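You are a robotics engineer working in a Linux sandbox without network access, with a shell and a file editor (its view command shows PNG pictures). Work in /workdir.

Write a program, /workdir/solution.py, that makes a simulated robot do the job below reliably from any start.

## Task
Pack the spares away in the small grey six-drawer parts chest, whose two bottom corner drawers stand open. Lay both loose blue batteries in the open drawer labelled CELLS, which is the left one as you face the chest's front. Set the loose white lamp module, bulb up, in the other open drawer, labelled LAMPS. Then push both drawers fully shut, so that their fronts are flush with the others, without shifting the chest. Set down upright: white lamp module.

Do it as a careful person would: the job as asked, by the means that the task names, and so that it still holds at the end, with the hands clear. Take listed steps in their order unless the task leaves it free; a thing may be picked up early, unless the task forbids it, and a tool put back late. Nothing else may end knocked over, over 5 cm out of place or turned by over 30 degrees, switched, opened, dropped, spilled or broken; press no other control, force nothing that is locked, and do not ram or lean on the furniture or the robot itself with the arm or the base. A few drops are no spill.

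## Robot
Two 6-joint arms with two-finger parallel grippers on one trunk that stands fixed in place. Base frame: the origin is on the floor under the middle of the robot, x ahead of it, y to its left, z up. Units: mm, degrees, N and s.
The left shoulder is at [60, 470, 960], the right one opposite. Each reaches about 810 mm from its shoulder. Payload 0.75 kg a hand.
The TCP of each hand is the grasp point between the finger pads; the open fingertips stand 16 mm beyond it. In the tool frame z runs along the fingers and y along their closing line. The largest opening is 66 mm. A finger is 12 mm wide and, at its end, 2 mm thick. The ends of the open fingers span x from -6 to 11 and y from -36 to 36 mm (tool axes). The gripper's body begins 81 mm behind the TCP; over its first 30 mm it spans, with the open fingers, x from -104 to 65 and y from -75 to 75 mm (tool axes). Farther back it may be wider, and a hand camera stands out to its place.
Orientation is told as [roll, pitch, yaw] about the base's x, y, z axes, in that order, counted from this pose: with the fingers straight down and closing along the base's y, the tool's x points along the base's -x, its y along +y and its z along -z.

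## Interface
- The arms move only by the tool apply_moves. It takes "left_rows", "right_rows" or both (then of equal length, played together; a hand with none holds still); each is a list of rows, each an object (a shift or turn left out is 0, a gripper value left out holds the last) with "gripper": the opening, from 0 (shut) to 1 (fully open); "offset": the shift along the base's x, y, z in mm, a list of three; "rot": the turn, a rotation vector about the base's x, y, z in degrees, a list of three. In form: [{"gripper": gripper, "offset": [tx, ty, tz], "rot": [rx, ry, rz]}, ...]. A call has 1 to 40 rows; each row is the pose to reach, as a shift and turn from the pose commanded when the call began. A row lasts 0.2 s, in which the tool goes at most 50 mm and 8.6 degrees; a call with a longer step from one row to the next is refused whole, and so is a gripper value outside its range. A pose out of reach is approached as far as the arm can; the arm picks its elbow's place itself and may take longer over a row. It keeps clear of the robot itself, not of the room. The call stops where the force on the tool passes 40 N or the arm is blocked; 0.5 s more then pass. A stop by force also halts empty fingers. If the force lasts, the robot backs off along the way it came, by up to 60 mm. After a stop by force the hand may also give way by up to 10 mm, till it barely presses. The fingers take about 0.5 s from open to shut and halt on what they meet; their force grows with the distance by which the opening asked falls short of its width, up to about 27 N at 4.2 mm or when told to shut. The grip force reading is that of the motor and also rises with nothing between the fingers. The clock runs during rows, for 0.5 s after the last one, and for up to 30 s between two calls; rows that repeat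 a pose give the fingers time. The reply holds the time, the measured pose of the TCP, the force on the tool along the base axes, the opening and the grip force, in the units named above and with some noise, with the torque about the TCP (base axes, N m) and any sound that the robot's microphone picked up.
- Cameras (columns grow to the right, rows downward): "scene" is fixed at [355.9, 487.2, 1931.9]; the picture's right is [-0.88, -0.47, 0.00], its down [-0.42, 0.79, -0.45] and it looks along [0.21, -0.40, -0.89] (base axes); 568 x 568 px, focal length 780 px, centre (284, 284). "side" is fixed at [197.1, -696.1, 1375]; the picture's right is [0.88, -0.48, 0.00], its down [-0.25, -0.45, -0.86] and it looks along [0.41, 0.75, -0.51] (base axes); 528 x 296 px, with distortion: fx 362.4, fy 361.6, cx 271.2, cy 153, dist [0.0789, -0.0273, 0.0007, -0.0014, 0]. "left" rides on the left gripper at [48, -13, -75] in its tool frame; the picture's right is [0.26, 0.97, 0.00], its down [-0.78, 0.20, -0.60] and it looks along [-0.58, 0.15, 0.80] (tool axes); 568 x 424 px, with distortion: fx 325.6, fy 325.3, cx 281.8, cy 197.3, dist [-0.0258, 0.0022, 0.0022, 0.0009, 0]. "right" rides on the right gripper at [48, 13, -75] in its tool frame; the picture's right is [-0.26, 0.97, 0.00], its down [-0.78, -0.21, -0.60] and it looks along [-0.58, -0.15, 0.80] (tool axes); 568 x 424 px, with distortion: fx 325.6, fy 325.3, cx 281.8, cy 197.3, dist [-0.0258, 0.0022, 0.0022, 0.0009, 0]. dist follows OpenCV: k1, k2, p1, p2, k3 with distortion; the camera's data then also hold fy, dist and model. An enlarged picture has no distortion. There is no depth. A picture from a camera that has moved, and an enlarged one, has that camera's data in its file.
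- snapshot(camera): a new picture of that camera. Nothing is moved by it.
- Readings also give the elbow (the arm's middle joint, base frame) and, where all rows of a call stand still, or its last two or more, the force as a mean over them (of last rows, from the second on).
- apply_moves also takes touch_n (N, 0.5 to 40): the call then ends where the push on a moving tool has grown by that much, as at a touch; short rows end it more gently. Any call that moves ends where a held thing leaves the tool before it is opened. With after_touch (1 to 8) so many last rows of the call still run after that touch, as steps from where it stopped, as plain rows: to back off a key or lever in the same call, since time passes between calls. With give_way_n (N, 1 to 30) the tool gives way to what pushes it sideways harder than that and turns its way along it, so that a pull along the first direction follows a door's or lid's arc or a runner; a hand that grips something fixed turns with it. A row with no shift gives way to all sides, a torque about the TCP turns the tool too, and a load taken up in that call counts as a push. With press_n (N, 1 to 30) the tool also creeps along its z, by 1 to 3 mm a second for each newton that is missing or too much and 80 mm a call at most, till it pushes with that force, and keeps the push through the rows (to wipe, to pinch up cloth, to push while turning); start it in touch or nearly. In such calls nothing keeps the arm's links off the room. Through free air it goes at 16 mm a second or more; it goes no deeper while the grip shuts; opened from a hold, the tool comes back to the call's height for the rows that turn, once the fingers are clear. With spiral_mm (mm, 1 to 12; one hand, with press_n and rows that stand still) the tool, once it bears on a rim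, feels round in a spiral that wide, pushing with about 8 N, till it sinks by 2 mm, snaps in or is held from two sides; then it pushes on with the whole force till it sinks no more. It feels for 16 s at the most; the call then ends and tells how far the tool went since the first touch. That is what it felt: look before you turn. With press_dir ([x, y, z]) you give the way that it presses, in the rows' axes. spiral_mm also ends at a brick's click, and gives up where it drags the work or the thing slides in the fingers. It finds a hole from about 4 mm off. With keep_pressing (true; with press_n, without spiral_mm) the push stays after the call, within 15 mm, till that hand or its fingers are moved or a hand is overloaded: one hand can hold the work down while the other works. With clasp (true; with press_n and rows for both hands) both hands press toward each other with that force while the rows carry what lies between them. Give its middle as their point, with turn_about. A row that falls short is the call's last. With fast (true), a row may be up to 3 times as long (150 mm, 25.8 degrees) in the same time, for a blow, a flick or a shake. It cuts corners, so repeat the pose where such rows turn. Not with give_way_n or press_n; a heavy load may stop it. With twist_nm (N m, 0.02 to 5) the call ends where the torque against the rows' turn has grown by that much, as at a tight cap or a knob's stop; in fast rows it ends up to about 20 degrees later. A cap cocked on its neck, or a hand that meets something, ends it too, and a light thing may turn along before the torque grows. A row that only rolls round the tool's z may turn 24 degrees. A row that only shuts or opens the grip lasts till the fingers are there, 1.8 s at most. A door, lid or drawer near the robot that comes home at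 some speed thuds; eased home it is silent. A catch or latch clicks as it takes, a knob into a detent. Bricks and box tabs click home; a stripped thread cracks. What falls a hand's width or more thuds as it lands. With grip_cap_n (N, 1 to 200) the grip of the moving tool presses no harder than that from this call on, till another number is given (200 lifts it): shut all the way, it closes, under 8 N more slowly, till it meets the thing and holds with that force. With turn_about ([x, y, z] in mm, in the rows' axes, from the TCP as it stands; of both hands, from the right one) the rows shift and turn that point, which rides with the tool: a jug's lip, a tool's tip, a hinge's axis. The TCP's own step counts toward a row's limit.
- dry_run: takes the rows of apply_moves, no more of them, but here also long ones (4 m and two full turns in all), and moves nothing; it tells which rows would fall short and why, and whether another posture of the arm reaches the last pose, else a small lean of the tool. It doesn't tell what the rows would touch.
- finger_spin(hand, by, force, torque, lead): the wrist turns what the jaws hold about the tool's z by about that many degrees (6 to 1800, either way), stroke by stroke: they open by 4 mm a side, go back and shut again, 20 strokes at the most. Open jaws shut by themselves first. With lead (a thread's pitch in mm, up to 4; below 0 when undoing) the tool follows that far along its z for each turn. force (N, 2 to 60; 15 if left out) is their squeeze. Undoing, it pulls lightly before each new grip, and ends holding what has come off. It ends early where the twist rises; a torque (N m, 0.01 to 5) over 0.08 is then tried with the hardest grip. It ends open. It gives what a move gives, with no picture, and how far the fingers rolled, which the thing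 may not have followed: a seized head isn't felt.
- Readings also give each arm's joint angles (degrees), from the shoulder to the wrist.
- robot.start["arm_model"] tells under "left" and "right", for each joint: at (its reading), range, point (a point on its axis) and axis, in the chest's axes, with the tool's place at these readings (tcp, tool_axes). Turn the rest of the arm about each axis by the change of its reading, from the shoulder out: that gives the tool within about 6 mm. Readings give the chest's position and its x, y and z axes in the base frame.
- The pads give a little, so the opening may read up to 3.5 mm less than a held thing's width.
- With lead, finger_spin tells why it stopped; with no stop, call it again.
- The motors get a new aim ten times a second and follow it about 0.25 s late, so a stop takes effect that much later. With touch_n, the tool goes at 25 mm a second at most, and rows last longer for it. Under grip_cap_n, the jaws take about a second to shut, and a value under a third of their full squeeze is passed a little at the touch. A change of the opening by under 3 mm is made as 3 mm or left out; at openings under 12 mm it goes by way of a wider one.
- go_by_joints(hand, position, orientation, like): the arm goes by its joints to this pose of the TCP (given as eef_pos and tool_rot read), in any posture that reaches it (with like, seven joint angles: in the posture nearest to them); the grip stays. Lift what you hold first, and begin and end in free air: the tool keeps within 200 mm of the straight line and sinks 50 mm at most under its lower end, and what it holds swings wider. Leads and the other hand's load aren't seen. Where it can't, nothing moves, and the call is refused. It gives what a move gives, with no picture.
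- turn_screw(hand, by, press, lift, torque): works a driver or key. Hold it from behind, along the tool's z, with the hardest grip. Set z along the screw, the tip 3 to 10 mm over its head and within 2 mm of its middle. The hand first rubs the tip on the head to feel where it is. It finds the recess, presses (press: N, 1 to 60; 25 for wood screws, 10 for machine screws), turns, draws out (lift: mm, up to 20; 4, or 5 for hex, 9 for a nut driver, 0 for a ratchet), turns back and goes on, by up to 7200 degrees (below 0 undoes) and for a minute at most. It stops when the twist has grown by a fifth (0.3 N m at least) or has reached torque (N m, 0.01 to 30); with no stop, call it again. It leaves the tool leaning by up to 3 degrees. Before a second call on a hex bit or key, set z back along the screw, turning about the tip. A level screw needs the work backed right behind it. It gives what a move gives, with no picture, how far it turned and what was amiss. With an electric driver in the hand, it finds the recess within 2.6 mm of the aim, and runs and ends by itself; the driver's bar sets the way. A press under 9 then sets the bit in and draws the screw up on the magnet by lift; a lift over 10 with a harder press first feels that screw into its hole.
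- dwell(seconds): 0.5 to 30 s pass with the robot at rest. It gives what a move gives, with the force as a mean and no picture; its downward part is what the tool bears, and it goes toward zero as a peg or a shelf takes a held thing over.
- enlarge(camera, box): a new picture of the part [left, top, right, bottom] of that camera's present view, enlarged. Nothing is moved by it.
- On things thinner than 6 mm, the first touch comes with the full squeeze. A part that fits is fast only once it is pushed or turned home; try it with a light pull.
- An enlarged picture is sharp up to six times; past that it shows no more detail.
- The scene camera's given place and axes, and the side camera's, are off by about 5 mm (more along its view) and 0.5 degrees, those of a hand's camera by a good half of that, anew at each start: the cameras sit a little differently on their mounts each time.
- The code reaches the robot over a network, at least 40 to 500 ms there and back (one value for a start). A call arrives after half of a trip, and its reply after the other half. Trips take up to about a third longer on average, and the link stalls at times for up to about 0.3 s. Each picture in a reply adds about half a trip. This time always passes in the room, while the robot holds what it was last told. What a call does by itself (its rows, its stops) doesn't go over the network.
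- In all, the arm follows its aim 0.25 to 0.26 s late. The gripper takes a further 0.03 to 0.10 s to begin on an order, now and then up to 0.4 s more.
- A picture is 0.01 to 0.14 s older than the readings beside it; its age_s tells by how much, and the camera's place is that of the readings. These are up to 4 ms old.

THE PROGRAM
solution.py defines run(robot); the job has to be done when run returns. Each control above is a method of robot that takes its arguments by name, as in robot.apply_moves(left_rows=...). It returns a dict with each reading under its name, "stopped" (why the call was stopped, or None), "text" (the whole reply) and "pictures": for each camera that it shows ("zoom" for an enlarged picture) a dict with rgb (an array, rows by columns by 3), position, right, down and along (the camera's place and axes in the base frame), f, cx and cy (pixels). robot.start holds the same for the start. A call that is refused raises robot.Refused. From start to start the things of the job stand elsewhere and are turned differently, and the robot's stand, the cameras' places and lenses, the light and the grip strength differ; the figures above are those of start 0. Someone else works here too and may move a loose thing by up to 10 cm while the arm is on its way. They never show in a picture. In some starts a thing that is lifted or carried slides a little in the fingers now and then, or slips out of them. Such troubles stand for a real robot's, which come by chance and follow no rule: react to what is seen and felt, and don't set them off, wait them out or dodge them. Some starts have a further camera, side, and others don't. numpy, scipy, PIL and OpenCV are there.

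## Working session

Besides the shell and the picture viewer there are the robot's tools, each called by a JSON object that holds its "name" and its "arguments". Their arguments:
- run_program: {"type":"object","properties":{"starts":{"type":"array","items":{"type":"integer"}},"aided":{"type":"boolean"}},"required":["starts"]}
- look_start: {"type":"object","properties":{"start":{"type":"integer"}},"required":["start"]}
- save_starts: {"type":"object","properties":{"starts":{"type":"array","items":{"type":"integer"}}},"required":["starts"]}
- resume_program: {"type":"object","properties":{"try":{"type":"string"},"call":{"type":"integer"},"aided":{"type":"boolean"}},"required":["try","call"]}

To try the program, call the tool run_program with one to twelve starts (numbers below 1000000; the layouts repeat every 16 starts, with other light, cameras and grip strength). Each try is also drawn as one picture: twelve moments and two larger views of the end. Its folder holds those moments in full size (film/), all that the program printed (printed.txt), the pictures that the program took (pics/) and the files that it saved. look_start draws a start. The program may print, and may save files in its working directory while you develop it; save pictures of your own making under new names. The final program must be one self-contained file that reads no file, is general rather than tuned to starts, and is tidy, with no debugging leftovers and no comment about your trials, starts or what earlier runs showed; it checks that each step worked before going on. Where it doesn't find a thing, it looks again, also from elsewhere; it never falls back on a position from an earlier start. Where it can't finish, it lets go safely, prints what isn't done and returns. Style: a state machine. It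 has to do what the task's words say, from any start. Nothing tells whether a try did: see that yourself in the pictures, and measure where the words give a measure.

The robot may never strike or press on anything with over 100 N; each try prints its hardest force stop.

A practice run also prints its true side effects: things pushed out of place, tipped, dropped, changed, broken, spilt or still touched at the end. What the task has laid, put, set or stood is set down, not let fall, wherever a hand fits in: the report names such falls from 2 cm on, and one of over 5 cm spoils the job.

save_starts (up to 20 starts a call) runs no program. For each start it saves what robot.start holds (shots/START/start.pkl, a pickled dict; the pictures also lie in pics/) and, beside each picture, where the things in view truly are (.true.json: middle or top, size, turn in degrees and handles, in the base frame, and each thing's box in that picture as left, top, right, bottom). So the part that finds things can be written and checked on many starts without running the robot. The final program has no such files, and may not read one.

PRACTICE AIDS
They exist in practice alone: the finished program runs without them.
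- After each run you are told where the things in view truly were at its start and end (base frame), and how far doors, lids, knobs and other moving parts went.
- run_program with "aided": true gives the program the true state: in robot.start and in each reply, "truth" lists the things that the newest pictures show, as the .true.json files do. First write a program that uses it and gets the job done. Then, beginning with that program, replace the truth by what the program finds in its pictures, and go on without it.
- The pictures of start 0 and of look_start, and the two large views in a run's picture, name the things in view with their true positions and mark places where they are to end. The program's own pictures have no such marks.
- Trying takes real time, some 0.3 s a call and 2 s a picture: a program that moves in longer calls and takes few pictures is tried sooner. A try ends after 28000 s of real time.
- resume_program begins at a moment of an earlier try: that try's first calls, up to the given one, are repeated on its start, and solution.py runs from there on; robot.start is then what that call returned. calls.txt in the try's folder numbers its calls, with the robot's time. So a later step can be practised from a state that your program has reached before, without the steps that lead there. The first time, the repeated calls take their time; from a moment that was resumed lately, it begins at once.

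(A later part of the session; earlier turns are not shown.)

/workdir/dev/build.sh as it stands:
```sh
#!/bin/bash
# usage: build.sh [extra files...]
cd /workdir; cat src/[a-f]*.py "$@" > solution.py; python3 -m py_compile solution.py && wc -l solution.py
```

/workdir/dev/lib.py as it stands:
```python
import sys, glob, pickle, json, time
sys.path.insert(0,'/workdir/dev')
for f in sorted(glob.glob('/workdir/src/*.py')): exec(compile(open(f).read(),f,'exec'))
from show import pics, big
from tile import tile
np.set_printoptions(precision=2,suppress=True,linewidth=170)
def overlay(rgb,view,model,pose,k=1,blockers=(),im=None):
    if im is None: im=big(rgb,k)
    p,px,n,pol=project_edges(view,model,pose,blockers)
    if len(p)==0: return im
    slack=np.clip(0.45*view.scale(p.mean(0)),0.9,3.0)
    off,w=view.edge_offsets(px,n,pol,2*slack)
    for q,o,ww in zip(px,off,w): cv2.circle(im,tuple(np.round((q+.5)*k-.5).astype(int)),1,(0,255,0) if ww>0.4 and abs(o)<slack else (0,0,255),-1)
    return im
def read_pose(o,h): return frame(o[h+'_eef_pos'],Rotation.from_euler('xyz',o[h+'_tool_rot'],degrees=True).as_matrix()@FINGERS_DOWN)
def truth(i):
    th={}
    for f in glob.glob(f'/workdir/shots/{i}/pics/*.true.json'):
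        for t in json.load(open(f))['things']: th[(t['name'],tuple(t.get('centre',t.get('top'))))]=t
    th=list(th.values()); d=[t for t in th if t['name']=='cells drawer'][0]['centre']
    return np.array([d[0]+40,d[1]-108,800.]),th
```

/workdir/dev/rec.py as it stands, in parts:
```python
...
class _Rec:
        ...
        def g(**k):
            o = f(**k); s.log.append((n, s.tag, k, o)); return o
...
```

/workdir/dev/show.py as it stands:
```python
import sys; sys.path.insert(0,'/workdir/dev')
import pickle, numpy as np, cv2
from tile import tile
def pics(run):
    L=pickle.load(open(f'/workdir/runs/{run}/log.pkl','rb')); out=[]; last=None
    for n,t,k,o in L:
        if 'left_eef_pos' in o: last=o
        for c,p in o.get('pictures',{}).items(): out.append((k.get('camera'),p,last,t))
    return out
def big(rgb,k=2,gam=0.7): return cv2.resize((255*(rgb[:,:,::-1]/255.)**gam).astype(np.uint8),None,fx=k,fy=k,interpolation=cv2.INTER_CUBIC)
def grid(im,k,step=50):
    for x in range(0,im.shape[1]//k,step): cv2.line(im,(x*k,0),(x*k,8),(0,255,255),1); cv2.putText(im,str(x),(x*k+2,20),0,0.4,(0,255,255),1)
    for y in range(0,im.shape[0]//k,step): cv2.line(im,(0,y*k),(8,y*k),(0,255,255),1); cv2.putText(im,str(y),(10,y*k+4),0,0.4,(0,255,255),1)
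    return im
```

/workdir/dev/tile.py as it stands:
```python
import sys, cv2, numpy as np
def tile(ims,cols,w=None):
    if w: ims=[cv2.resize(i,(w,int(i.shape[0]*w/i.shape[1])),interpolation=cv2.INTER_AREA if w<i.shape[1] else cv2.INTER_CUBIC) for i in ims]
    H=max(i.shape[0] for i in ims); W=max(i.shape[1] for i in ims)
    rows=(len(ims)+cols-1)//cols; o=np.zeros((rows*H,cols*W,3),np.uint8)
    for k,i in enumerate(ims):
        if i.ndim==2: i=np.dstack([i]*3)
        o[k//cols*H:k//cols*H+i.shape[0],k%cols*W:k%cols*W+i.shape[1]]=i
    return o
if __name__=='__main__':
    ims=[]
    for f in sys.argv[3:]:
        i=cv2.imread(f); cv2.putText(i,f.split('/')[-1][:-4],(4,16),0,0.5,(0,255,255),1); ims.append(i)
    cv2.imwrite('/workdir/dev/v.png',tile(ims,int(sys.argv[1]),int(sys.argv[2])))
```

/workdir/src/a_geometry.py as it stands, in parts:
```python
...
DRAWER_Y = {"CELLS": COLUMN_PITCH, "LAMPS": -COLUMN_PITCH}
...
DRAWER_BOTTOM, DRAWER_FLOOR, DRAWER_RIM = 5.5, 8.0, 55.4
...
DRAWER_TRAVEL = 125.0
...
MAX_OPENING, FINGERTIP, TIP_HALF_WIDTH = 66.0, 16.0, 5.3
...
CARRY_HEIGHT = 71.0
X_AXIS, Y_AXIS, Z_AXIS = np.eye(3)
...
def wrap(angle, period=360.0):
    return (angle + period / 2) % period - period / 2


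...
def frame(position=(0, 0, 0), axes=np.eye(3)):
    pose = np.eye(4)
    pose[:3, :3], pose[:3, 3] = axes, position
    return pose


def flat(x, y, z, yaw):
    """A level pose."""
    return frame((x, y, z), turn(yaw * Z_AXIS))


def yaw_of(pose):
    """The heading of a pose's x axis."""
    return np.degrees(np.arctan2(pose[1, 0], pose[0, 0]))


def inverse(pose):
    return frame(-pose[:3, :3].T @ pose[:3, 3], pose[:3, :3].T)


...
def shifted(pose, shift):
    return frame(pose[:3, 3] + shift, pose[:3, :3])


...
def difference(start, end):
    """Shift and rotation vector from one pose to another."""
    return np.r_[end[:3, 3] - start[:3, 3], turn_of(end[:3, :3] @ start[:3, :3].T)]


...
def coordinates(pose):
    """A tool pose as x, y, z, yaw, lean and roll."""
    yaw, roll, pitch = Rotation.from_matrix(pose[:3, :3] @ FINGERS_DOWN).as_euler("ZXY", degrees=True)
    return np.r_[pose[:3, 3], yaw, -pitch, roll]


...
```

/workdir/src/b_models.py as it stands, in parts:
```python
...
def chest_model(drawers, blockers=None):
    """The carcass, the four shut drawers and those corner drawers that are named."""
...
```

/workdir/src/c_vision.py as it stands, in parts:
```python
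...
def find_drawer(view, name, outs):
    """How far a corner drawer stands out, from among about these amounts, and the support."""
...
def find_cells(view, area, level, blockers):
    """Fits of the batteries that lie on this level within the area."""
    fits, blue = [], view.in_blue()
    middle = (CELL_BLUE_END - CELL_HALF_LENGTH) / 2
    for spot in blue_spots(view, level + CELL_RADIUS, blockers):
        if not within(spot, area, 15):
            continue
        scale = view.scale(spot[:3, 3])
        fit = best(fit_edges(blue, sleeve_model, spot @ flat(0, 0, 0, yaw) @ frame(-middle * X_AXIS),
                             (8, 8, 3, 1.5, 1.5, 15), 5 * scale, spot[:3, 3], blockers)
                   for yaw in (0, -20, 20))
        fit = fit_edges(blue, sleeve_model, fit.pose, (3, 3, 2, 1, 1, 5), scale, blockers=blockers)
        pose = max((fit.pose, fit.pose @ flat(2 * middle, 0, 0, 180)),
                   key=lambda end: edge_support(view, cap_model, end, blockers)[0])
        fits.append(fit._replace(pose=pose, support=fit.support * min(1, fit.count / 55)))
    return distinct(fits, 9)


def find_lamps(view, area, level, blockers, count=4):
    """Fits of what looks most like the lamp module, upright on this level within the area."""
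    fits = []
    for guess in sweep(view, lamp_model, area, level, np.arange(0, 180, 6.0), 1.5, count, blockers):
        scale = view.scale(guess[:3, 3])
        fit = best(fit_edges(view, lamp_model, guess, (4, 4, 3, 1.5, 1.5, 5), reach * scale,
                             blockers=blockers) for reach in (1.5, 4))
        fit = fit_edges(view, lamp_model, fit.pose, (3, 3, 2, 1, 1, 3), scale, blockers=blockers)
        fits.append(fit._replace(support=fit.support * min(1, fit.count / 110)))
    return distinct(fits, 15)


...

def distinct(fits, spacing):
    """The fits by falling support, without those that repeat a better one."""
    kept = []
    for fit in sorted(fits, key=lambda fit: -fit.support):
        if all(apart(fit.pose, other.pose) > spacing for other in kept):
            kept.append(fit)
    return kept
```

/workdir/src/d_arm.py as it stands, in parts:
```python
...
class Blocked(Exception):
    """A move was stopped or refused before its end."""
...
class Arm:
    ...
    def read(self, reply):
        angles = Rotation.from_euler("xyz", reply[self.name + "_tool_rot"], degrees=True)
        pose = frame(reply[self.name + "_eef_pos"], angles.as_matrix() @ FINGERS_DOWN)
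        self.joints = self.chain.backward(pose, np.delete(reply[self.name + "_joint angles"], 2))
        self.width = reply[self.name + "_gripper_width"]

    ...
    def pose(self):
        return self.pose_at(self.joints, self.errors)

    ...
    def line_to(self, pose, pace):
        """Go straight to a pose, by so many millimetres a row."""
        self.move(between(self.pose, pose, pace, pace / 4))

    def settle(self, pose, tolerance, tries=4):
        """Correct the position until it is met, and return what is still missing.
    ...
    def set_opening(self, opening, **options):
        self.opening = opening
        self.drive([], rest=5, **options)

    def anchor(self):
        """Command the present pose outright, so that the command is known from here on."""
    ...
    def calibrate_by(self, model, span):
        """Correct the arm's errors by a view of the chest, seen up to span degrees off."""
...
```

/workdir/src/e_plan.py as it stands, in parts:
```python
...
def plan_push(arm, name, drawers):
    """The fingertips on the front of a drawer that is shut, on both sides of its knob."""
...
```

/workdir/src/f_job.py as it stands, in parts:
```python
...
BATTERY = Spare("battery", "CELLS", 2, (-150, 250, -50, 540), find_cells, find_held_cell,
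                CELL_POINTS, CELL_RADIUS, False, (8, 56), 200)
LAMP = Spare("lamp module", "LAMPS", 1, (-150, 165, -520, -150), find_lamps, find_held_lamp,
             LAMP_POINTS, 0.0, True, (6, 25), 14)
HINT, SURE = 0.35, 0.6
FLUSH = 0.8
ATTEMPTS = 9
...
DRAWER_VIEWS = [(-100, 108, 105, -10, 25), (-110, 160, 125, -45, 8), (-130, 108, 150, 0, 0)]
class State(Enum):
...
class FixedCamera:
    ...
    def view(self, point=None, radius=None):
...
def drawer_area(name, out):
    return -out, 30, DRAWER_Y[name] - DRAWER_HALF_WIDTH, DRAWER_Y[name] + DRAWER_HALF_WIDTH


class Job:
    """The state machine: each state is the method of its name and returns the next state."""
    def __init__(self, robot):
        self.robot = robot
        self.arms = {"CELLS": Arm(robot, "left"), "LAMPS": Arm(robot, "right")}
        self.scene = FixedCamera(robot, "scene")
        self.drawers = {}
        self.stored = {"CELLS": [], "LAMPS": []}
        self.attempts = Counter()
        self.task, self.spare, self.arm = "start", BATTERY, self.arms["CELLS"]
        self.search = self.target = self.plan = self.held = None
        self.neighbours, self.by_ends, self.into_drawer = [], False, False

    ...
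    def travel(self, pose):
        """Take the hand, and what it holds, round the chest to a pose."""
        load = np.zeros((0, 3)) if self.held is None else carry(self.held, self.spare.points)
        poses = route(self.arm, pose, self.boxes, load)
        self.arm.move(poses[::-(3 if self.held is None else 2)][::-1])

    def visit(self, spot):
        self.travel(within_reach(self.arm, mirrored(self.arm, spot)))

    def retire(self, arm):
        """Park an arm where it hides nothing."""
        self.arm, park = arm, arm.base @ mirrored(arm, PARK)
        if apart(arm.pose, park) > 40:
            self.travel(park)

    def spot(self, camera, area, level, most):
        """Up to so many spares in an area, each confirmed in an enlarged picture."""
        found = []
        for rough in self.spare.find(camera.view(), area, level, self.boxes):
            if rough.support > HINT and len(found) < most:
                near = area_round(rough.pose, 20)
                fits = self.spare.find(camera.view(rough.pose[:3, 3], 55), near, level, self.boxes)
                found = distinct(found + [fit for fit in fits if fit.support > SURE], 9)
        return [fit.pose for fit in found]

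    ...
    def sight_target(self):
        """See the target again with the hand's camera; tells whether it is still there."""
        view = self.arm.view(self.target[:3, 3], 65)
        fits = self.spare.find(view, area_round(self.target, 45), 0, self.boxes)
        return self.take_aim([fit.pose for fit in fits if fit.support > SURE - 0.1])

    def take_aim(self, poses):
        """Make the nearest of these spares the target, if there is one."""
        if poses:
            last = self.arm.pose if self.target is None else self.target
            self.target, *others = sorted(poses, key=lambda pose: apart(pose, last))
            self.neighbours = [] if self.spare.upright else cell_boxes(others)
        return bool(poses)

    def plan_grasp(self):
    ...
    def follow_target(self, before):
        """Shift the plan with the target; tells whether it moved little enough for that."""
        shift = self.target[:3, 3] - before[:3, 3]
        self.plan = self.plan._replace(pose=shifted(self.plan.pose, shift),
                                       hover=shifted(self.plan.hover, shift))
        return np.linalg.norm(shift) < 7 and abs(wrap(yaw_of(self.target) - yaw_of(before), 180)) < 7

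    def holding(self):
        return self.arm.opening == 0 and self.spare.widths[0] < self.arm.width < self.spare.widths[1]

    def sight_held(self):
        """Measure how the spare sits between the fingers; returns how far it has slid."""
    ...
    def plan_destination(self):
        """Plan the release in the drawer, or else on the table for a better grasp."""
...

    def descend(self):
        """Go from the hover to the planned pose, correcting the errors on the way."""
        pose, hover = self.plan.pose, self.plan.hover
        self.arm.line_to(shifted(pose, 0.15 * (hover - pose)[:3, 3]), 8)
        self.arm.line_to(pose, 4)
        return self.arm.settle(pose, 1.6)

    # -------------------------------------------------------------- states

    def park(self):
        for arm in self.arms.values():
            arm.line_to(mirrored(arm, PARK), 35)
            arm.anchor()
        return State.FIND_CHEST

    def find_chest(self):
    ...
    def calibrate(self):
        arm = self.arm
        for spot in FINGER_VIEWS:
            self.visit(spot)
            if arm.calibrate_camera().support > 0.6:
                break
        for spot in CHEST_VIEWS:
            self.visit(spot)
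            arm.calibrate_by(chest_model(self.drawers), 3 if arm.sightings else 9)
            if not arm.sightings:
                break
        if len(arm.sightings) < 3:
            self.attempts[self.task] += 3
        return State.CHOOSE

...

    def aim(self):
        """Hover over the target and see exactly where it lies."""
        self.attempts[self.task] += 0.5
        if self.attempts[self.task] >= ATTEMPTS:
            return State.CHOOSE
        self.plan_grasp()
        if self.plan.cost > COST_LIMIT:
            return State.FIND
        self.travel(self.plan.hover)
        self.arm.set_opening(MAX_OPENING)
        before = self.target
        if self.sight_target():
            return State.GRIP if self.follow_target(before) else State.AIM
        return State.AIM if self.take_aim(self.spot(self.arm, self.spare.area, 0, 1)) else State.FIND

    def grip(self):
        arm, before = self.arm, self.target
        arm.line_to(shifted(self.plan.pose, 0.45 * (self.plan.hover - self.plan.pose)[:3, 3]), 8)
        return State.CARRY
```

```bash
cd /workdir; python3 - <<'E'
p='/workdir/src/f_job.py'; s=open(p).read()
s=s[:s.index("    def aim(self):")]+'''    def aim(self):
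        """Hover over the target and see exactly where it lies."""
        self.attempts[self.task] += 0.5
        if self.attempts[self.task] >= ATTEMPTS:
            return State.CHOOSE
        self.plan_grasp()
        if self.plan.cost > COST_LIMIT:
            return State.FIND
        self.arm.opening = self.plan.opening
        self.travel(self.plan.hover)
        before = self.target
        if self.sight_target():
            return State.GRIP if self.follow_target(before) else State.AIM
        return State.AIM if self.take_aim(self.spot(self.arm, self.spare.area, 0, 1)) else State.FIND

    def grip(self):
        """Go down on the target, with a last look on the way, then take and lift it."""
        arm, before, hover = self.arm, self.target, self.plan.hover
        arm.line_to(self.short_of_plan(0.4), 10)
        if self.sight_target() and self.follow_target(before) and self.descend(4) < 4:
            held = inverse(arm.pose) @ self.target
            arm.set_opening(0, grip_cap_n=self.spare.grip)
            if self.holding():
                self.held = shifted(held, -held[1, 3] * Y_AXIS)
                arm.line_to(hover, 10)
                return State.CARRY
            arm.set_opening(self.plan.opening)
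        self.attempts[self.task] += 0.5
        arm.line_to(hover, 10)
        return State.AIM

    def carry(self):
        self.sight_held()
        self.plan_destination()
        self.travel(self.plan.hover)
        return State.SET_DOWN

    def set_down(self):
        """Lower the spare until it all but touches, let go and draw back."""
        arm = self.arm
        if not self.holding():
            return State.RECOVER
        if self.into_drawer:
            arm.calibrate_by(chest_model(self.drawers), 1)
        if self.sight_held() > 3.5 and self.attempts[self.task] < ATTEMPTS:
            self.attempts[self.task] += 0.5
            return State.CARRY
        if self.descend(2) > 10:
            raise Blocked("the spare does not get down to its place")
        self.target = arm.pose @ self.held
        arm.set_opening(self.plan.opening)
        self.held = None
        self.let_go[self.spare.drawer] += self.into_drawer
        arm.line_to(self.short_of_plan(0.3), 5)
        arm.line_to(self.plan.hover, 12)
        if self.into_drawer:
            return State.CHECK_DRAWER
        self.target = flat(*self.target[:2, 3], self.spare.height, yaw_of(self.target))
        return State.AIM

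    def check_drawer(self):
        """See what lies in the drawer."""
        name = self.spare.drawer
        expected, seen = min(self.let_go[name], self.spare.count), []
        for viewpoint in DRAWER_VIEWS:
            if len(seen) < expected:
                self.arm.opening = MAX_OPENING
                self.visit(viewpoint)
                area = drawer_area(name, self.drawers[name])
                seen = max(seen, self.spot(self.arm, area, DRAWER_FLOOR, expected), key=len)
        self.stored[name] = seen
        return State.CHOOSE

    def push(self):
        """Ease a drawer home, draw back and measure how far it still stands out."""
        arm, name = self.arm, self.task
        overtravel = 1 + 0.75 * self.attempts[name]
        self.attempts[name] += 2
        self.plan = plan = plan_push(arm, name, self.drawers)
        start = -(self.drawers[name] + 10) * X_AXIS
        arm.opening = plan.opening
        self.travel(shifted(plan.hover, start))
        arm.calibrate_by(chest_model(self.drawers), 1)
        arm.line_to(shifted(plan.pose, start), 10)
        arm.line_to(shifted(plan.pose, -7 * X_AXIS), 7)
        arm.line_to(shifted(plan.pose, overtravel * X_AXIS), 2)
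        arm.line_to(shifted(plan.pose, -15 * X_AXIS), 5)
        arm.line_to(shifted(plan.hover, -25 * X_AXIS), 12)
        self.measure_drawer(name)
        return State.CHOOSE

    def recover(self):
        """After a stop or a slip: see what the hand holds, rise and start over."""
        arm = self.arm
        arm.read(self.robot.dwell(seconds=1))
        lost = self.held is not None and not self.holding()
        if lost:
            self.held = None
            self.let_go[self.spare.drawer] += 1
        if self.held is None and arm.opening == 0:
            arm.set_opening(arm.width + RELEASE_OPENING)
        if not self.drawers:
            return State.PARK
        below = CARRY_HEIGHT + FINGERTIP - arm.pose[2, 3]
        if below > 10:
            way = (self.plan.hover - self.plan.pose)[:3, 3] if self.plan else Z_AXIS
            arm.line_to(shifted(arm.pose, below * way / way[2]), 8)
        arm.anchor()
        if self.held is not None:
            return State.CARRY
        return State.CHECK_DRAWER if lost else State.CHOOSE

    def finish(self):
        """Put down what is still held, and take both hands clear."""
        if self.held is not None:
            self.arm.line_to(shifted(self.arm.pose, -(self.arm.pose @ self.held)[2, 3] * Z_AXIS), 6)
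        for arm in self.arms.values():
            self.retire(arm)
        return State.DONE

    def report(self):
        undone = [] if self.drawers else ["the parts chest was not found"]
        for spare in (BATTERY, LAMP):
            missing = spare.count - len(self.stored[spare.drawer])
            if missing:
                undone.append(f"{missing} {spare.name} not seen in the {spare.drawer} drawer")
            if self.drawers.get(spare.drawer, DRAWER_TRAVEL) > FLUSH:
                undone.append(f"the {spare.drawer} drawer is not flush")
        print("Not done: " + "; ".join(undone) if undone else "The spares are packed and both drawers shut.")


def run(robot):
    Job(robot).run()
'''
a=s.index("    def descend(self):"); b=s.index("    # -------------------------------------------------------------- states")
s=s[:a]+'''    def short_of_plan(self, share):
        """The pose at this share of the way from the planned one back to its hover."""
        return shifted(self.plan.pose, share * (self.plan.hover - self.plan.pose)[:3, 3])

    def descend(self, corrections):
        """Go down to the planned pose; returns by how much it is missed."""
        self.arm.line_to(self.short_of_plan(0.15), 8)
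        self.arm.line_to(self.plan.pose, 4)
        return np.linalg.norm(self.arm.settle(self.plan.pose, 1.7, corrections))

    def measure_drawer(self, name):
        """Measure how far a drawer stands out of the chest's front."""
        others = {other: out for other, out in self.drawers.items() if other != name}
        self.arm.calibrate_by(chest_model(others, {**others, name: 0}), 1)
        out, support = find_drawer(self.arm.view(), name, np.arange(0, self.drawers[name] + 3, 1.5))
        if support > 0.4:
            self.drawers[name] = out

'''+s[b:]
s=s.replace("        self.attempts = Counter()\n","        self.attempts, self.let_go = Counter(), Counter()\n")
s=s.replace("if fit.support > SURE], 9)","if fit.support > SURE])")
open(p,'w').write(s)
p='/workdir/src/c_vision.py'; s=open(p).read()
s=s[:s.index("def distinct(")]+'''def distinct(fits):
    """The fits by falling support, without those that overlap a better one."""
    kept, core = [], np.outer(np.arange(-18, 19, 3), X_AXIS)
    for fit in sorted(fits, key=lambda fit: -fit.support):
        if all(np.linalg.norm(carry(fit.pose, core)[:, None, :2] - carry(other.pose, core)[:, :2],
                              axis=2).min() > 10 for other in kept):
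            kept.append(fit)
    return kept


'''
s=s.replace("distinct(fits, 9)","distinct(fits)").replace("distinct(fits, 15)","distinct(fits)")
open(p,'w').write(s)
E
cat > dev/t_plan.py <<'E'
exec(open('/workdir/dev/lib.py').read())
class FakeRobot: pass
def fake(i):
    r=FakeRobot(); r.start=pickle.load(open(f'/workdir/shots/{i}/start.pkl','rb')); O,th=truth(i)
    job=Job(r); job.drawers={n:120 for n in DRAWER_Y}
    for a in job.arms.values(): a.base=frame(-O)
    return job,O,th
def desc(arm,p):
    c=coordinates(p.pose); d=np.linalg.norm(carry(p.pose,(0,0,-200))-arm.shoulder); tip=carry(p.pose,(0,0,16))
    return 'c%.1f tip(%.0f %.0f %.0f) y%.0f l%.0f r%.0f d%.0f o%.0f'%(p.cost,*tip,*c[3:],d,p.opening)
if __name__=='__main__':
  for i in map(int,sys.argv[1:]):
    job,O,th=fake(i); t0=time.time()
    for t in th:
        if t['name'] not in('battery','lamp module'): continue
        c=np.array(t['centre'])-O
        if c[0]>200: continue
        job.spare=BATTERY if t['name']=='battery' else LAMP; job.arm=arm=job.arms[job.spare.drawer]
        job.target=flat(c[0],c[1],job.spare.height,t['yaw']); job.plan_grasp(); g=job.plan
        s=f"{i} {t['name'][:3]} {c[:2].astype(int)} {t['yaw']:.0f}: {'END' if job.by_ends else ''} {desc(arm,g)} sk{wrap(coordinates(g.pose)[3]-t['yaw'],180):.0f}"
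        T=job.target
        if job.spare is BATTERY and not job.by_ends: T=flat(*T[:3,3],coordinates(g.pose)[3])
        job.held=inverse(g.pose)@T; arm.width=48 if job.by_ends else 12; job.spot=lambda *a:[]
        job.plan_destination(); P=job.plan; s+=' -> '+desc(arm,P); 
        W=P.pose@job.held; s+=' yaw%.0f z%.1f'%(wrap(yaw_of(W),180),W[2,3]-job.spare.height)
        if job.into_drawer and job.spare is BATTERY: job.stored['CELLS'].append(flat(*W[:2,3],15,yaw_of(W)))
        print(s)
    for n in ('LAMPS','CELLS'):
        if i in (0,3,6,9): print('   push',desc(job.arms[n],plan_push(job.arms[n],n,job.drawers)))
  print(time.time()-t0)
E
python3 dev/t_plan.py $(seq 0 15)
```

```text
0 bat [ 39 248] 6:  c1.1 tip(40 248 5) y-2 l38 r-1 d547 o30 sk-8 -> c0.7 tip(-47 88 16) y-9 l33 r-14 d544 o21 yaw-11 z10.9
0 bat [ 86 300] 65: END c1.3 tip(87 299 5) y-25 l43 r-0 d560 o66 sk90 -> c0.5 tip(-73 400 6) y67 l5 r-0 d524 o57 yaw-23 z1.0
0 lam [ -60 -324] -154:  c0.0 tip(-57 -322 15) y33 l29 r0 d461 o32 sk7 -> c1.5 tip(-45 -94 25) y24 l30 r1 d561 o21 yaw16 z9.8
   push c0.6 tip(-9 -108 26) y10 l47 r0 d546 o40
   push c0.6 tip(-9 108 26) y-10 l47 r0 d547 o40
1 bat [  9 238] 176:  c0.0 tip(10 238 4) y-5 l21 r0 d529 o27 sk-1 -> c0.2 tip(-64 89 14) y-11 l19 r-14 d532 o21 yaw-12 z9.9
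1 bat [-87 288] 151:  c0.0 tip(-86 287 4) y-29 l21 r0 d421 o27 sk0 -> c1.9 tip(-49 119 15) y9 l26 r2 d552 o21 yaw9 z11.3
1 lam [ -54 -214] -178:  c0.0 tip(-51 -213 14) y18 l21 r0 d484 o32 sk16 -> c0.0 tip(-54 -97 23) y33 l21 r-0 d543 o21 yaw18 z9.1
2 bat [-40 195] -97:  c0.6 tip(-40 194 4) y-93 l23 r1 d543 o29 sk4 -> c0.2 tip(-61 88 14) y-11 l20 r-14 d529 o21 yaw-11 z9.8
2 bat [-32 379] 163:  c0.0 tip(-31 379 4) y-17 l21 r0 d448 o27 sk0 -> c1.9 tip(-46 118 15) y8 l27 r2 d552 o21 yaw8 z11.3
2 lam [ -45 -363] -46:  c0.2 tip(-42 -364 14) y-23 l21 r0 d456 o32 sk23 -> c0.1 tip(-52 -96 23) y35 l21 r-0 d544 o21 yaw12 z9.2
3 bat [-105  337] 164:  c0.0 tip(-104 337 3) y-16 l17 r-0 d388 o27 sk0 -> c0.2 tip(-66 88 14) y-10 l17 r-14 d506 o21 yaw-10 z10.1
3 bat [106 248] -18:  c2.3 tip(106 248 5) y-17 l34 r0 d553 o28 sk1 -> c1.1 tip(-41 119 16) y13 l28 r1 d523 o21 yaw13 z11.6
3 lam [ -26 -243] -123:  c0.2 tip(-24 -240 15) y61 l27 r0 d513 o32 sk4 -> c1.1 tip(-46 -93 25) y30 l28 r0 d558 o21 yaw27 z10.0
   push c0.5 tip(-9 -108 26) y10 l46 r0 d545 o40
   push c0.1 tip(-6 108 26) y-1 l42 r0 d502 o40
4 bat [ 48 265] -141:  c3.4 tip(50 266 5) y18 l27 r-2 d551 o37 sk-21 -> c0.2 tip(-45 87 14) y-11 l26 r-14 d527 o21 yaw-12 z9.4
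4 bat [-24 371] 129:  c0.2 tip(-23 370 4) y-50 l21 r0 d477 o27 sk1 -> c2.3 tip(-44 119 16) y7 l27 r3 d552 o21 yaw7 z11.8
4 lam [  47 -282] 177:  c0.2 tip(50 -281 14) y15 l22 r0 d547 o32 sk18 -> c0.0 tip(-51 -96 23) y33 l22 r0 d543 o21 yaw15 z9.1
5 bat [-43 253] 149:  c0.0 tip(-42 252 4) y-31 l21 r-0 d474 o27 sk0 -> c0.2 tip(-63 88 14) y-11 l20 r-14 d530 o21 yaw-12 z10.0
5 bat [-26 323] -18:  c0.0 tip(-25 323 4) y-18 l21 r-0 d465 o27 sk0 -> c1.9 tip(-48 118 15) y7 l27 r3 d549 o21 yaw7 z11.5
5 lam [  19 -346] -84:  c0.6 tip(22 -348 14) y-43 l21 r0 d542 o32 sk41 -> c0.1 tip(-53 -96 23) y36 l21 r-0 d543 o21 yaw-5 z9.3
6 bat [-87 285] 169:  c0.1 tip(-86 285 4) y-10 l24 r0 d435 o27 sk1 -> c0.4 tip(-53 85 15) y-12 l27 r-16 d546 o21 yaw-11 z10.5
6 bat [  6 347] -12:  c0.0 tip(7 347 4) y-12 l27 r-0 d483 o27 sk-0 -> c3.8 tip(-40 110 16) y7 l34 r-9 d552 o21 yaw8 z11.8
6 lam [ -49 -212] 108:  c0.6 tip(-50 -208 14) y99 l18 r0 d530 o32 sk-9 -> c0.0 tip(-53 -98 23) y33 l18 r0 d526 o21 yaw43 z9.0
   push c0.1 tip(-6 -108 26) y1 l42 r0 d502 o40
   push c0.5 tip(-9 108 26) y-10 l45 r0 d545 o40
7 bat [-114  347] 76:  c0.7 tip(-114 346 4) y-103 l20 r0 d452 o28 sk1 -> c0.2 tip(-66 89 14) y-10 l18 r-14 d534 o21 yaw-11 z9.9
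7 bat [ 74 328] 11:  c0.4 tip(75 328 4) y9 l27 r-0 d546 o28 sk-2 -> c1.9 tip(-40 116 14) y10 l27 r-0 d553 o21 yaw10 z9.3
7 lam [ -96 -256] -50:  c0.3 tip(-93 -257 14) y-24 l21 r0 d456 o32 sk26 -> c0.1 tip(-53 -96 23) y36 l21 r-0 d544 o21 yaw10 z9.2
8 bat [ -8 290] 58:  c0.5 tip(-7 291 3) y56 l18 r-0 d535 o28 sk-2 -> c0.2 tip(-65 89 14) y-11 l18 r-14 d505 o21 yaw-11 z10.0
8 bat [-115  279] 75:  c0.7 tip(-115 278 3) y-104 l17 r-0 d455 o27 sk1 -> c0.8 tip(-40 118 14) y11 l21 r2 d542 o21 yaw11 z10.5
8 lam [  33 -308] -70:  c0.7 tip(36 -309 15) y-16 l27 r0 d543 o32 sk54 -> c1.1 tip(-46 -92 24) y32 l29 r1 d557 o21 yaw-22 z9.4
9 bat [-37 324] -37:  c0.1 tip(-36 323 5) y-38 l32 r-0 d488 o27 sk-1 -> c3.0 tip(-49 88 16) y-7 l35 r-18 d564 o21 yaw-6 z10.9
9 bat [-103  254] 54:  c1.0 tip(-102 255 5) y46 l34 r-1 d539 o30 sk-8 -> c8.5 tip(-49 89 16) y-5 l34 r-18 d567 o21 yaw-5 z10.5
9 lam [ -81 -271] -173:  c0.0 tip(-78 -270 14) y17 l23 r0 d457 o32 sk10 -> c0.3 tip(-52 -97 24) y27 l24 r-0 d549 o21 yaw17 z9.4
   push c0.1 tip(-6 -108 26) y1 l42 r0 d542 o40
   push c2.4 tip(-10 108 26) y-14 l51 r0 d562 o40
10 bat [-11 313] -155:  c0.2 tip(-10 314 4) y24 l28 r0 d532 o27 sk-1 -> c0.6 tip(-48 88 15) y-11 l31 r-13 d550 o21 yaw-10 z10.1
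10 bat [ 50 368] 104:  c5.0 tip(51 368 6) y-55 l41 r1 d561 o37 sk21 -> c4.4 tip(-39 113 18) y10 l34 r-8 d560 o21 yaw9 z11.9
10 lam [ -26 -328] 113:  c0.4 tip(-24 -330 15) y-39 l28 r0 d535 o32 sk28 -> c1.7 tip(-48 -97 25) y19 l29 r2 d560 o21 yaw-9 z9.7
11 bat [ 25 313] -118:  c2.1 tip(26 314 5) y49 l26 r-2 d554 o32 sk-13 -> c0.2 tip(-39 88 14) y-11 l25 r-14 d535 o21 yaw-11 z9.4
11 bat [-30 246] -132:  c0.9 tip(-29 247 4) y39 l22 r-1 d528 o31 sk-9 -> c1.9 tip(-57 124 14) y8 l25 r8 d558 o21 yaw7 z9.9
11 lam [ -44 -366] 112:  c0.3 tip(-41 -368 14) y-42 l21 r0 d475 o32 sk26 -> c0.1 tip(-53 -96 23) y36 l21 r0 d544 o21 yaw9 z9.1
12 bat [-112  199] -59:  c0.1 tip(-111 198 4) y-58 l21 r-0 d447 o27 sk1 -> c0.2 tip(-63 88 14) y-10 l19 r-14 d533 o21 yaw-11 z10.0
12 bat [ 19 293] -5:  c0.0 tip(20 293 4) y-5 l21 r-0 d519 o27 sk-0 -> c2.0 tip(-36 117 16) y8 l27 r1 d554 o21 yaw8 z11.7
12 lam [ -29 -365] 18:  c0.0 tip(-26 -363 14) y26 l21 r0 d459 o32 sk8 -> c0.0 tip(-53 -96 23) y34 l21 r-0 d544 o21 yaw26 z9.2
13 bat [-64 348] -46:  c0.1 tip(-63 347 3) y-45 l18 r0 d439 o27 sk1 -> c0.2 tip(-64 88 14) y-10 l19 r-14 d504 o21 yaw-10 z10.2
13 bat [-34 251] 48:  c0.4 tip(-33 252 3) y47 l16 r-0 d517 o28 sk-1 -> c0.8 tip(-38 118 14) y10 l20 r2 d543 o21 yaw10 z10.7
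13 lam [ -79 -195] -54:  c0.9 tip(-80 -192 15) y101 l27 r-0 d538 o32 sk-25 -> c1.2 tip(-49 -98 25) y20 l28 r0 d559 o21 yaw46 z9.8
14 bat [-20 224] -96:  c0.8 tip(-20 223 4) y-90 l23 r1 d547 o30 sk6 -> c0.1 tip(-55 88 14) y-11 l22 r-14 d530 o21 yaw-11 z9.6
14 bat [126 234] 4:  c7.1 tip(126 234 6) y-14 l42 r-2 d568 o35 sk-18 -> c1.9 tip(-45 121 19) y9 l33 r4 d542 o21 yaw9 z12.7
14 lam [-103 -322] 142:  c0.2 tip(-100 -323 14) y-15 l21 r0 d410 o32 sk23 -> c0.1 tip(-53 -97 23) y32 l21 r-0 d544 o21 yaw9 z9.2
15 bat [-59 186] 73:  c3.8 tip(-59 185 6) y-87 l41 r1 d560 o36 sk20 -> c2.9 tip(-47 87 17) y-7 l37 r-17 d563 o21 yaw-9 z10.8
15 bat [-97 317] 119:  c0.2 tip(-96 316 5) y-60 l34 r-0 d451 o28 sk1 -> c8.7 tip(-46 87 15) y-8 l33 r-17 d572 o21 yaw-8 z10.7
15 lam [  32 -237] 122:  c3.4 tip(35 -236 15) y17 l26 r0 d562 o32 sk75 -> c0.1 tip(-53 -105 24) y8 l26 r0 d542 o21 yaw-67 z9.1
3.3094394207000732
```

```bash
cd /workdir; cat > dev/rec.py <<'E'


# ==== dev recorder
import pickle as _pk, time as _tm, traceback as _tb
class _Rec:
    def __init__(s, r):
        s._r = r; s.start = r.start; s.Refused = r.Refused; s.log = [('start', '', {}, r.start)]; s.tag = ''; s.t = 0; s.truth = None; s.notes = []
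    def __getattr__(s, n):
        f = getattr(s._r, n)
        def g(**k):
            o = f(**k); s.log.append((n, s.tag, k, o)); s.t = o.get('time_s', s.t); s.truth = o.get('truth', s.truth); return o
        return g
_LOG = []
def _p(*a):
    _LOG.append(' '.join(str(x) for x in a))
def _f(v, n=1): return '(' + ' '.join('%.*f' % (n, x) for x in np.ravel(v)) + ')'
def _wrap(cls, name, after):
    f = getattr(cls, name)
    def g(self, *a, **k):
        o = f(self, *a, **k); after(self, o, *a); return o
    setattr(cls, name, g)
def _true(job, pose):
    r = job.robot
    if not r.truth: return ''
    d = [t for t in r.start['truth'] if t['name'] in ('cells drawer', 'lamps drawer')][0]
    O = np.array([d['centre'][0] + 40, d['centre'][1] - (108 if d['name'][0] == 'c' else -108), 800.])
    c = [t for t in r.truth if t['name'] == job.spare.name]
    if not c: return ' true ?'
    mid = carry(pose, (0, 0, 16.3 if job.spare is LAMP else 0))
    t = min(c, key=lambda t: np.linalg.norm(np.array(t['centre']) - O - mid))
    return ' est-true %s yaw %.0f tilt %s' % (_f(mid - (np.array(t['centre']) - O)), wrap(yaw_of(pose) - t['yaw']), t.get('tilt'))
if 'Job' in globals():
    def _state(name):
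        f = getattr(Job, name)
        def g(self):
            self.robot.tag = name; _p('[%d %.0fs] %s %s' % (len(self.robot.log) - 1, self.robot.t, name.upper(), self.task if name != 'choose' else ''))
            try: return f(self)
            except Exception as e: _p('   EXC', repr(e)[:200]); raise
        setattr(Job, name, g)
    for _s in State:
        if _s is not State.DONE: _state(_s.name.lower())
    def _plan(job):
        p = job.plan; c = coordinates(p.pose)
        return 'c%.1f tip%s ang%s d%.0f o%.0f' % (p.cost, _f(carry(p.pose, (0, 0, 16)), 0), _f(c[3:], 0), np.linalg.norm(carry(p.pose, (0, 0, -200)) - job.arm.shoulder), p.opening)
    _wrap(Job, 'plan_grasp', lambda j, o: _p('   grasp', 'END' * j.by_ends, _plan(j), 'target', _f(j.target[:3, 3], 0), round(yaw_of(j.target))))
    _wrap(Job, 'plan_destination', lambda j, o: _p('   dest', j.into_drawer, _plan(j)))
    _wrap(Job, 'sight_target', lambda j, o: _p('   sight', o, _f(j.target[:3, 3]), round(yaw_of(j.target)), _true(j, j.target)))
    _wrap(Job, 'sight_held', lambda j, o: _p('   held slid %.1f' % o, _f(j.held[:3, 3]), _f(j.held[:3, 0], 2), 'w', j.arm.width, _true(j, j.arm.pose @ j.held)))
    _wrap(Job, 'descend', lambda j, o, n: _p('   miss', _f(j.arm.pose[:3, 3] - j.plan.pose[:3, 3])))
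    _wrap(Job, 'spot', lambda j, o, c, a, l, m: _p('   spot', c.name, [_f(p[:3, 3], 0) + _true(j, p) for p in o]))
    _wrap(Job, 'measure_drawer', lambda j, o, n: _p('   drawer %.1f' % j.drawers[n], [t.get('now') for t in j.robot.truth or [] if t['name'] == n.lower() + ' drawer']))
    _wrap(Arm, 'calibrate_by', lambda a, o, *k: _p('   cal s%.2f n%d' % (o.support, o.count), _f(difference(a.lens.pose, o.pose @ a.lens.pose))) if len(a.sightings) > 4 or o.support < 0.7 else 0)
    _wrap(Arm, 'calibrate_camera', lambda a, o: _p('   cam s%.2f' % o.support, _f(o.pose[:3, 3])))
    _wrap(Arm, 'set_opening', lambda a, o, *k: _p('   width', a.width))
    def _sup(f):
        def g(*a, **k):
            o = f(*a, **k); _p('      fits', [round(x.support, 2) for x in (o if isinstance(o, list) else [o])]); return o
        return g
    BATTERY = BATTERY._replace(find=_sup(BATTERY.find), find_held=_sup(BATTERY.find_held)); LAMP = LAMP._replace(find=_sup(LAMP.find), find_held=_sup(LAMP.find_held))
_run = run
def run(robot):
    np.set_printoptions(precision=2, suppress=True, linewidth=200)
    r = _Rec(robot)
    try: _run(r)
    except Exception: print(_tb.format_exc()); _p(_tb.format_exc())
    _pk.dump(r.log, open('log.pkl', 'wb')); open('trace.txt', 'w').write('\n'.join(_LOG) + '\n')
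E
dev/build.sh dev/rec.py
```

```text
1638 solution.py
```

{"name": "run_program", "arguments": {"starts": [1], "aided": true}}

```text
start 1: the program ran to its end; ended at 208 s after 128 calls; force stops 0; side effects: none; picture: runs/009_start1/film.png
truly, at the start (base frame, mm): battery middle [614.0, 238.0, 807.0], turned 176.0 degrees; inside of the cells drawer top [550.0, 108.0, 808.0], turned -90.0 degrees; battery middle [518.0, 288.0, 807.0], turned 151.0 degrees; lamp module middle [551.0, -214.0, 816.0], turned -178.0 degrees; inside of the lamps drawer top [550.0, -108.0, 808.0], turned -90.0 degrees; cells drawer middle [565.0, 108.0, 821.0], slid to 120.0 (shut 0.0, open 125.0); lamps drawer middle [565.0, -108.0, 821.0], slid to 120.0 (shut 0.0, open 125.0); leds drawer middle [685.0, -108.0, 883.0], slid to 0.0 (shut 0.0, open 125.0); fuses drawer middle [685.0, 0.0, 883.0], slid to 0.0 (shut 0.0, open 125.0); parts chest middle [690.0, 0.0, 864.0], turned -90.0 degrees; resistors drawer middle [685.0, 0.0, 821.0], slid to 0.0 (shut 0.0, open 125.0)
truly, at the end (base frame, mm): battery middle [661.0, 92.0, 815.0], turned 172.0 degrees; battery middle [680.0, 115.0, 815.0], turned -170.0 degrees; lamp module middle [676.0, -99.0, 824.0], turned -171.0 degrees; inside of the lamps drawer top [670.0, -108.0, 808.0], turned -90.0 degrees; cells drawer middle [685.0, 108.0, 821.0], slid to -0.0 (shut 0.0, open 125.0); lamps drawer middle [685.0, -108.0, 821.0], slid to 0.0 (shut 0.0, open 125.0)
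truly, parts that move: cells drawer slides from 0 (shut) to 125 (open) mm: 120 at the start, -0 to 120.6 on the way, -0 at the end; lamps drawer slides from 0 (shut) to 125 (open) mm: 120 at the start, -0 to 120 on the way, 0 at the end; leds drawer slides from 0 (shut) to 125 (open) mm: 0 at the start, 0 to 0 on the way, 0 at the end; fuses drawer slides from 0 (shut) to 125 (open) mm: 0 at the start, 0 to 0 on the way, 0 at the end; resistors drawer slides from 0 (shut) to 125 (open) mm: 0 at the start, 0 to 0 on the way, 0 at the end; links drawer slides from 0 (shut) to 125 (open) mm: 0 at the start, 0 to 0 on the way, 0 at the end
The spares are packed and both drawers shut.
```

```bash
cd /workdir; cat runs/009_start1/trace.txt | cut -c1-200
```

```text
[0 0s] PARK start
[4 8s] FIND_CHEST start
[5 8s] CHOOSE 
[5 8s] CALIBRATE battery
   cam s0.99 (2.7 1.0 0.6)
[15 29s] CHOOSE 
[15 29s] FIND battery
      fits [0.75, 0.68]
      fits [0.92]
      fits [0.89]
   spot scene ['(-85 291 -3) est-true (1.7 3.0 -10.5) yaw 1 tilt 0', '(11 240 0) est-true (1.9 1.7 -6.6) yaw 0 tilt 0']
[18 29s] AIM battery
   grasp  c0.0 tip(12 240 -3) ang(-5 22 1) d531 o28 target (11 240 0) 176
      fits [0.88]
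   sight True (11.7 238.2 5.2) 176  est-true (2.7 0.2 -1.8) yaw 0 tilt 0
[20 33s] GRIP battery
      fits [0.82]
   sight True (10.5 238.2 6.4) 176  est-true (1.5 0.2 -0.6) yaw 0 tilt 0
   miss (-1.5 -0.5 -0.4)
   width 13.0
[26 43s] CARRY battery
      fits [0.83]
   held slid 1.8 (-0.6 0.1 11.6) (0.92 -0.02 -0.38) w 13.0  est-true (0.9 -0.3 0.6) yaw -0 tilt 3
   dest True c0.5 tip(-64 90 13) ang(-9 19 -12) d536 o22
[28 47s] SET_DOWN battery
   cal s0.80 n124 (-0.2 -0.0 0.4 0.1 -0.1 0.0)
      fits [0.77]
   held slid 2.6 (0.6 -0.3 9.6) (0.92 -0.02 -0.40) w 13.0  est-true (-1.3 -0.2 2.5) yaw 0 tilt 16
   miss (-0.2 -0.1 0.7)
   width 22.0
[35 58s] CHECK_DRAWER battery
      fits [0.74]
      fits [0.65]
   spot left ['(-61 92 13) est-true (2.7 -0.1 -2.4) yaw -0 tilt 23']
[38 59s] CHOOSE 
[38 59s] FIND battery
      fits [0.74]
      fits [0.92]
   spot scene ['(-85 291 -3) est-true (1.7 3.0 -10.5) yaw 1 tilt 0']
[40 59s] AIM battery
   grasp  c0.0 tip(-84 290 -7) ang(-28 20 -1) d427 o27 target (-85 291 -3) 152
      fits [0.92]
   sight True (-85.2 287.0 5.1) 151  est-true (1.8 -1.0 -1.9) yaw 0 tilt 0
[42 63s] AIM battery
   grasp  c0.0 tip(-84 286 2) ang(-29 21 -0) d426 o27 target (-85 287 5) 151
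      fits [0.9]
   sight True (-85.6 287.4 5.4) 151  est-true (1.4 -0.6 -1.6) yaw 0 tilt 0
[44 65s] GRIP battery
      fits [0.88]
   sight True (-86.1 287.8 6.9) 151  est-true (0.9 -0.2 -0.1) yaw 0 tilt 0
   miss (-0.0 0.1 -0.5)
   width 13.0
[50 75s] CARRY battery
      fits [0.87]
   held slid 2.5 (0.6 -0.1 9.9) (0.93 -0.01 -0.38) w 13.0  est-true (-0.2 -0.4 1.0) yaw 1 tilt 2
   dest True c3.4 tip(-40 115 14) ang(10 29 -3) d545 o22
[52 80s] SET_DOWN battery
   cal s0.86 n169 (-0.2 0.8 0.4 -0.1 -0.0 -0.2)
      fits [0.84]
   held slid 1.2 (0.1 0.0 10.8) (0.93 -0.01 -0.37) w 13.0  est-true (0.7 -0.0 0.8) yaw 1 tilt 8
   miss (0.1 0.3 0.6)
   width 22.0
[59 91s] CHECK_DRAWER battery
      fits [0.85, 0.75]
      fits [0.83, 0.78]
   spot left ['(-43 114 13) est-true (2.6 0.4 -1.6) yaw 0 tilt 0', '(-63 92 13) est-true (1.8 -0.3 -1.6) yaw -0 tilt 23']
[62 93s] CHOOSE 
[63 97s] CALIBRATE lamp module
   cam s1.00 (1.7 0.3 -2.2)
[73 115s] CHOOSE 
[73 115s] FIND lamp module
      fits [0.4, 0.38]
      fits [0.39, 0.21]
      fits [0.28, 0.17]
   spot scene []
      fits [0.73, 0.32]
      fits [0.87]
   spot right ['(-54 -213 -0) est-true (0.4 1.2 0.0) yaw -180 tilt 0']
[79 120s] AIM lamp module
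   grasp  c0.0 tip(-50 -212 14) ang(18 19 0) d482 o32 target (-54 -213 -0) 2
      fits [0.92]
   sight True (-53.8 -214.0 0.4) 2  est-true (0.2 0.0 0.7) yaw 180 tilt 0
[81 125s] GRIP lamp module
      fits [0.23, 0.18]
   sight False (-53.8 -214.0 0.4) 2  est-true (-43.8 80.0 0.7) yaw -166 tilt 0
[84 130s] AIM lamp module
   grasp  c0.0 tip(-50 -213 14) ang(18 19 0) d482 o32 target (-54 -214 0) 2
      fits [0.12]
   sight False (-53.8 -214.0 0.4) 2  est-true (-43.8 80.0 0.7) yaw -166 tilt 0
      fits [0.58]
      fits [0.89]
   spot right ['(-9 -295 1) est-true (1.0 -0.7 1.1) yaw 0 tilt 0']
[88 132s] AIM lamp module
   grasp  c0.0 tip(-6 -294 15) ang(6 19 0) d491 o32 target (-9 -295 1) 168
      fits [0.91]
   sight True (-9.2 -293.8 1.1) 168  est-true (0.9 0.1 1.4) yaw 0 tilt 0
[90 136s] GRIP lamp module
      fits [0.9]
   sight True (-8.9 -294.0 0.9) 168  est-true (1.1 0.0 1.2) yaw 0 tilt 0
   miss (0.2 0.6 -0.4)
   width 14.8
[96 147s] CARRY lamp module
      fits [0.91]
   held slid 3.9 (10.1 -0.0 26.8) (0.88 0.29 -0.38) w 14.8  est-true (-0.2 0.0 1.0) yaw -1 tilt 1
   dest True c0.0 tip(-45 -97 23) ang(26 23 -1) d536 o24
[98 151s] SET_DOWN lamp module
   cal s0.88 n111 (0.4 -0.0 0.7 -0.1 -0.0 0.0)
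      fits [0.93]
   held slid 1.4 (10.0 -0.3 26.1) (0.88 0.30 -0.37) w 14.8  est-true (0.5 0.2 0.6) yaw -1 tilt 4
   miss (0.4 0.3 -1.2)
   width 23.8
[105 162s] CHECK_DRAWER lamp module
      fits [0.86, 0.33]
      fits [0.9]
   spot right ['(-48 -99 7) est-true (0.9 0.3 -0.3) yaw 180 tilt 0']
[108 164s] CHOOSE 
[108 164s] PUSH LAMPS
   cal s0.88 n272 (-0.3 -0.9 -0.3 0.0 0.2 0.2)
   cal s0.97 n138 (-0.1 -1.3 0.3 0.1 -0.1 0.3)
   drawer -0.1 [-0.0]
[117 181s] CHOOSE 
[118 185s] PUSH CELLS
   cal s0.88 n264 (0.1 0.7 -0.2 -0.1 0.0 -0.1)
   cal s0.97 n136 (0.6 0.2 0.3 -0.0 0.0 -0.1)
   drawer 0.0 [-0.0]
[127 204s] CHOOSE 
[127 204s] FINISH CELLS
```

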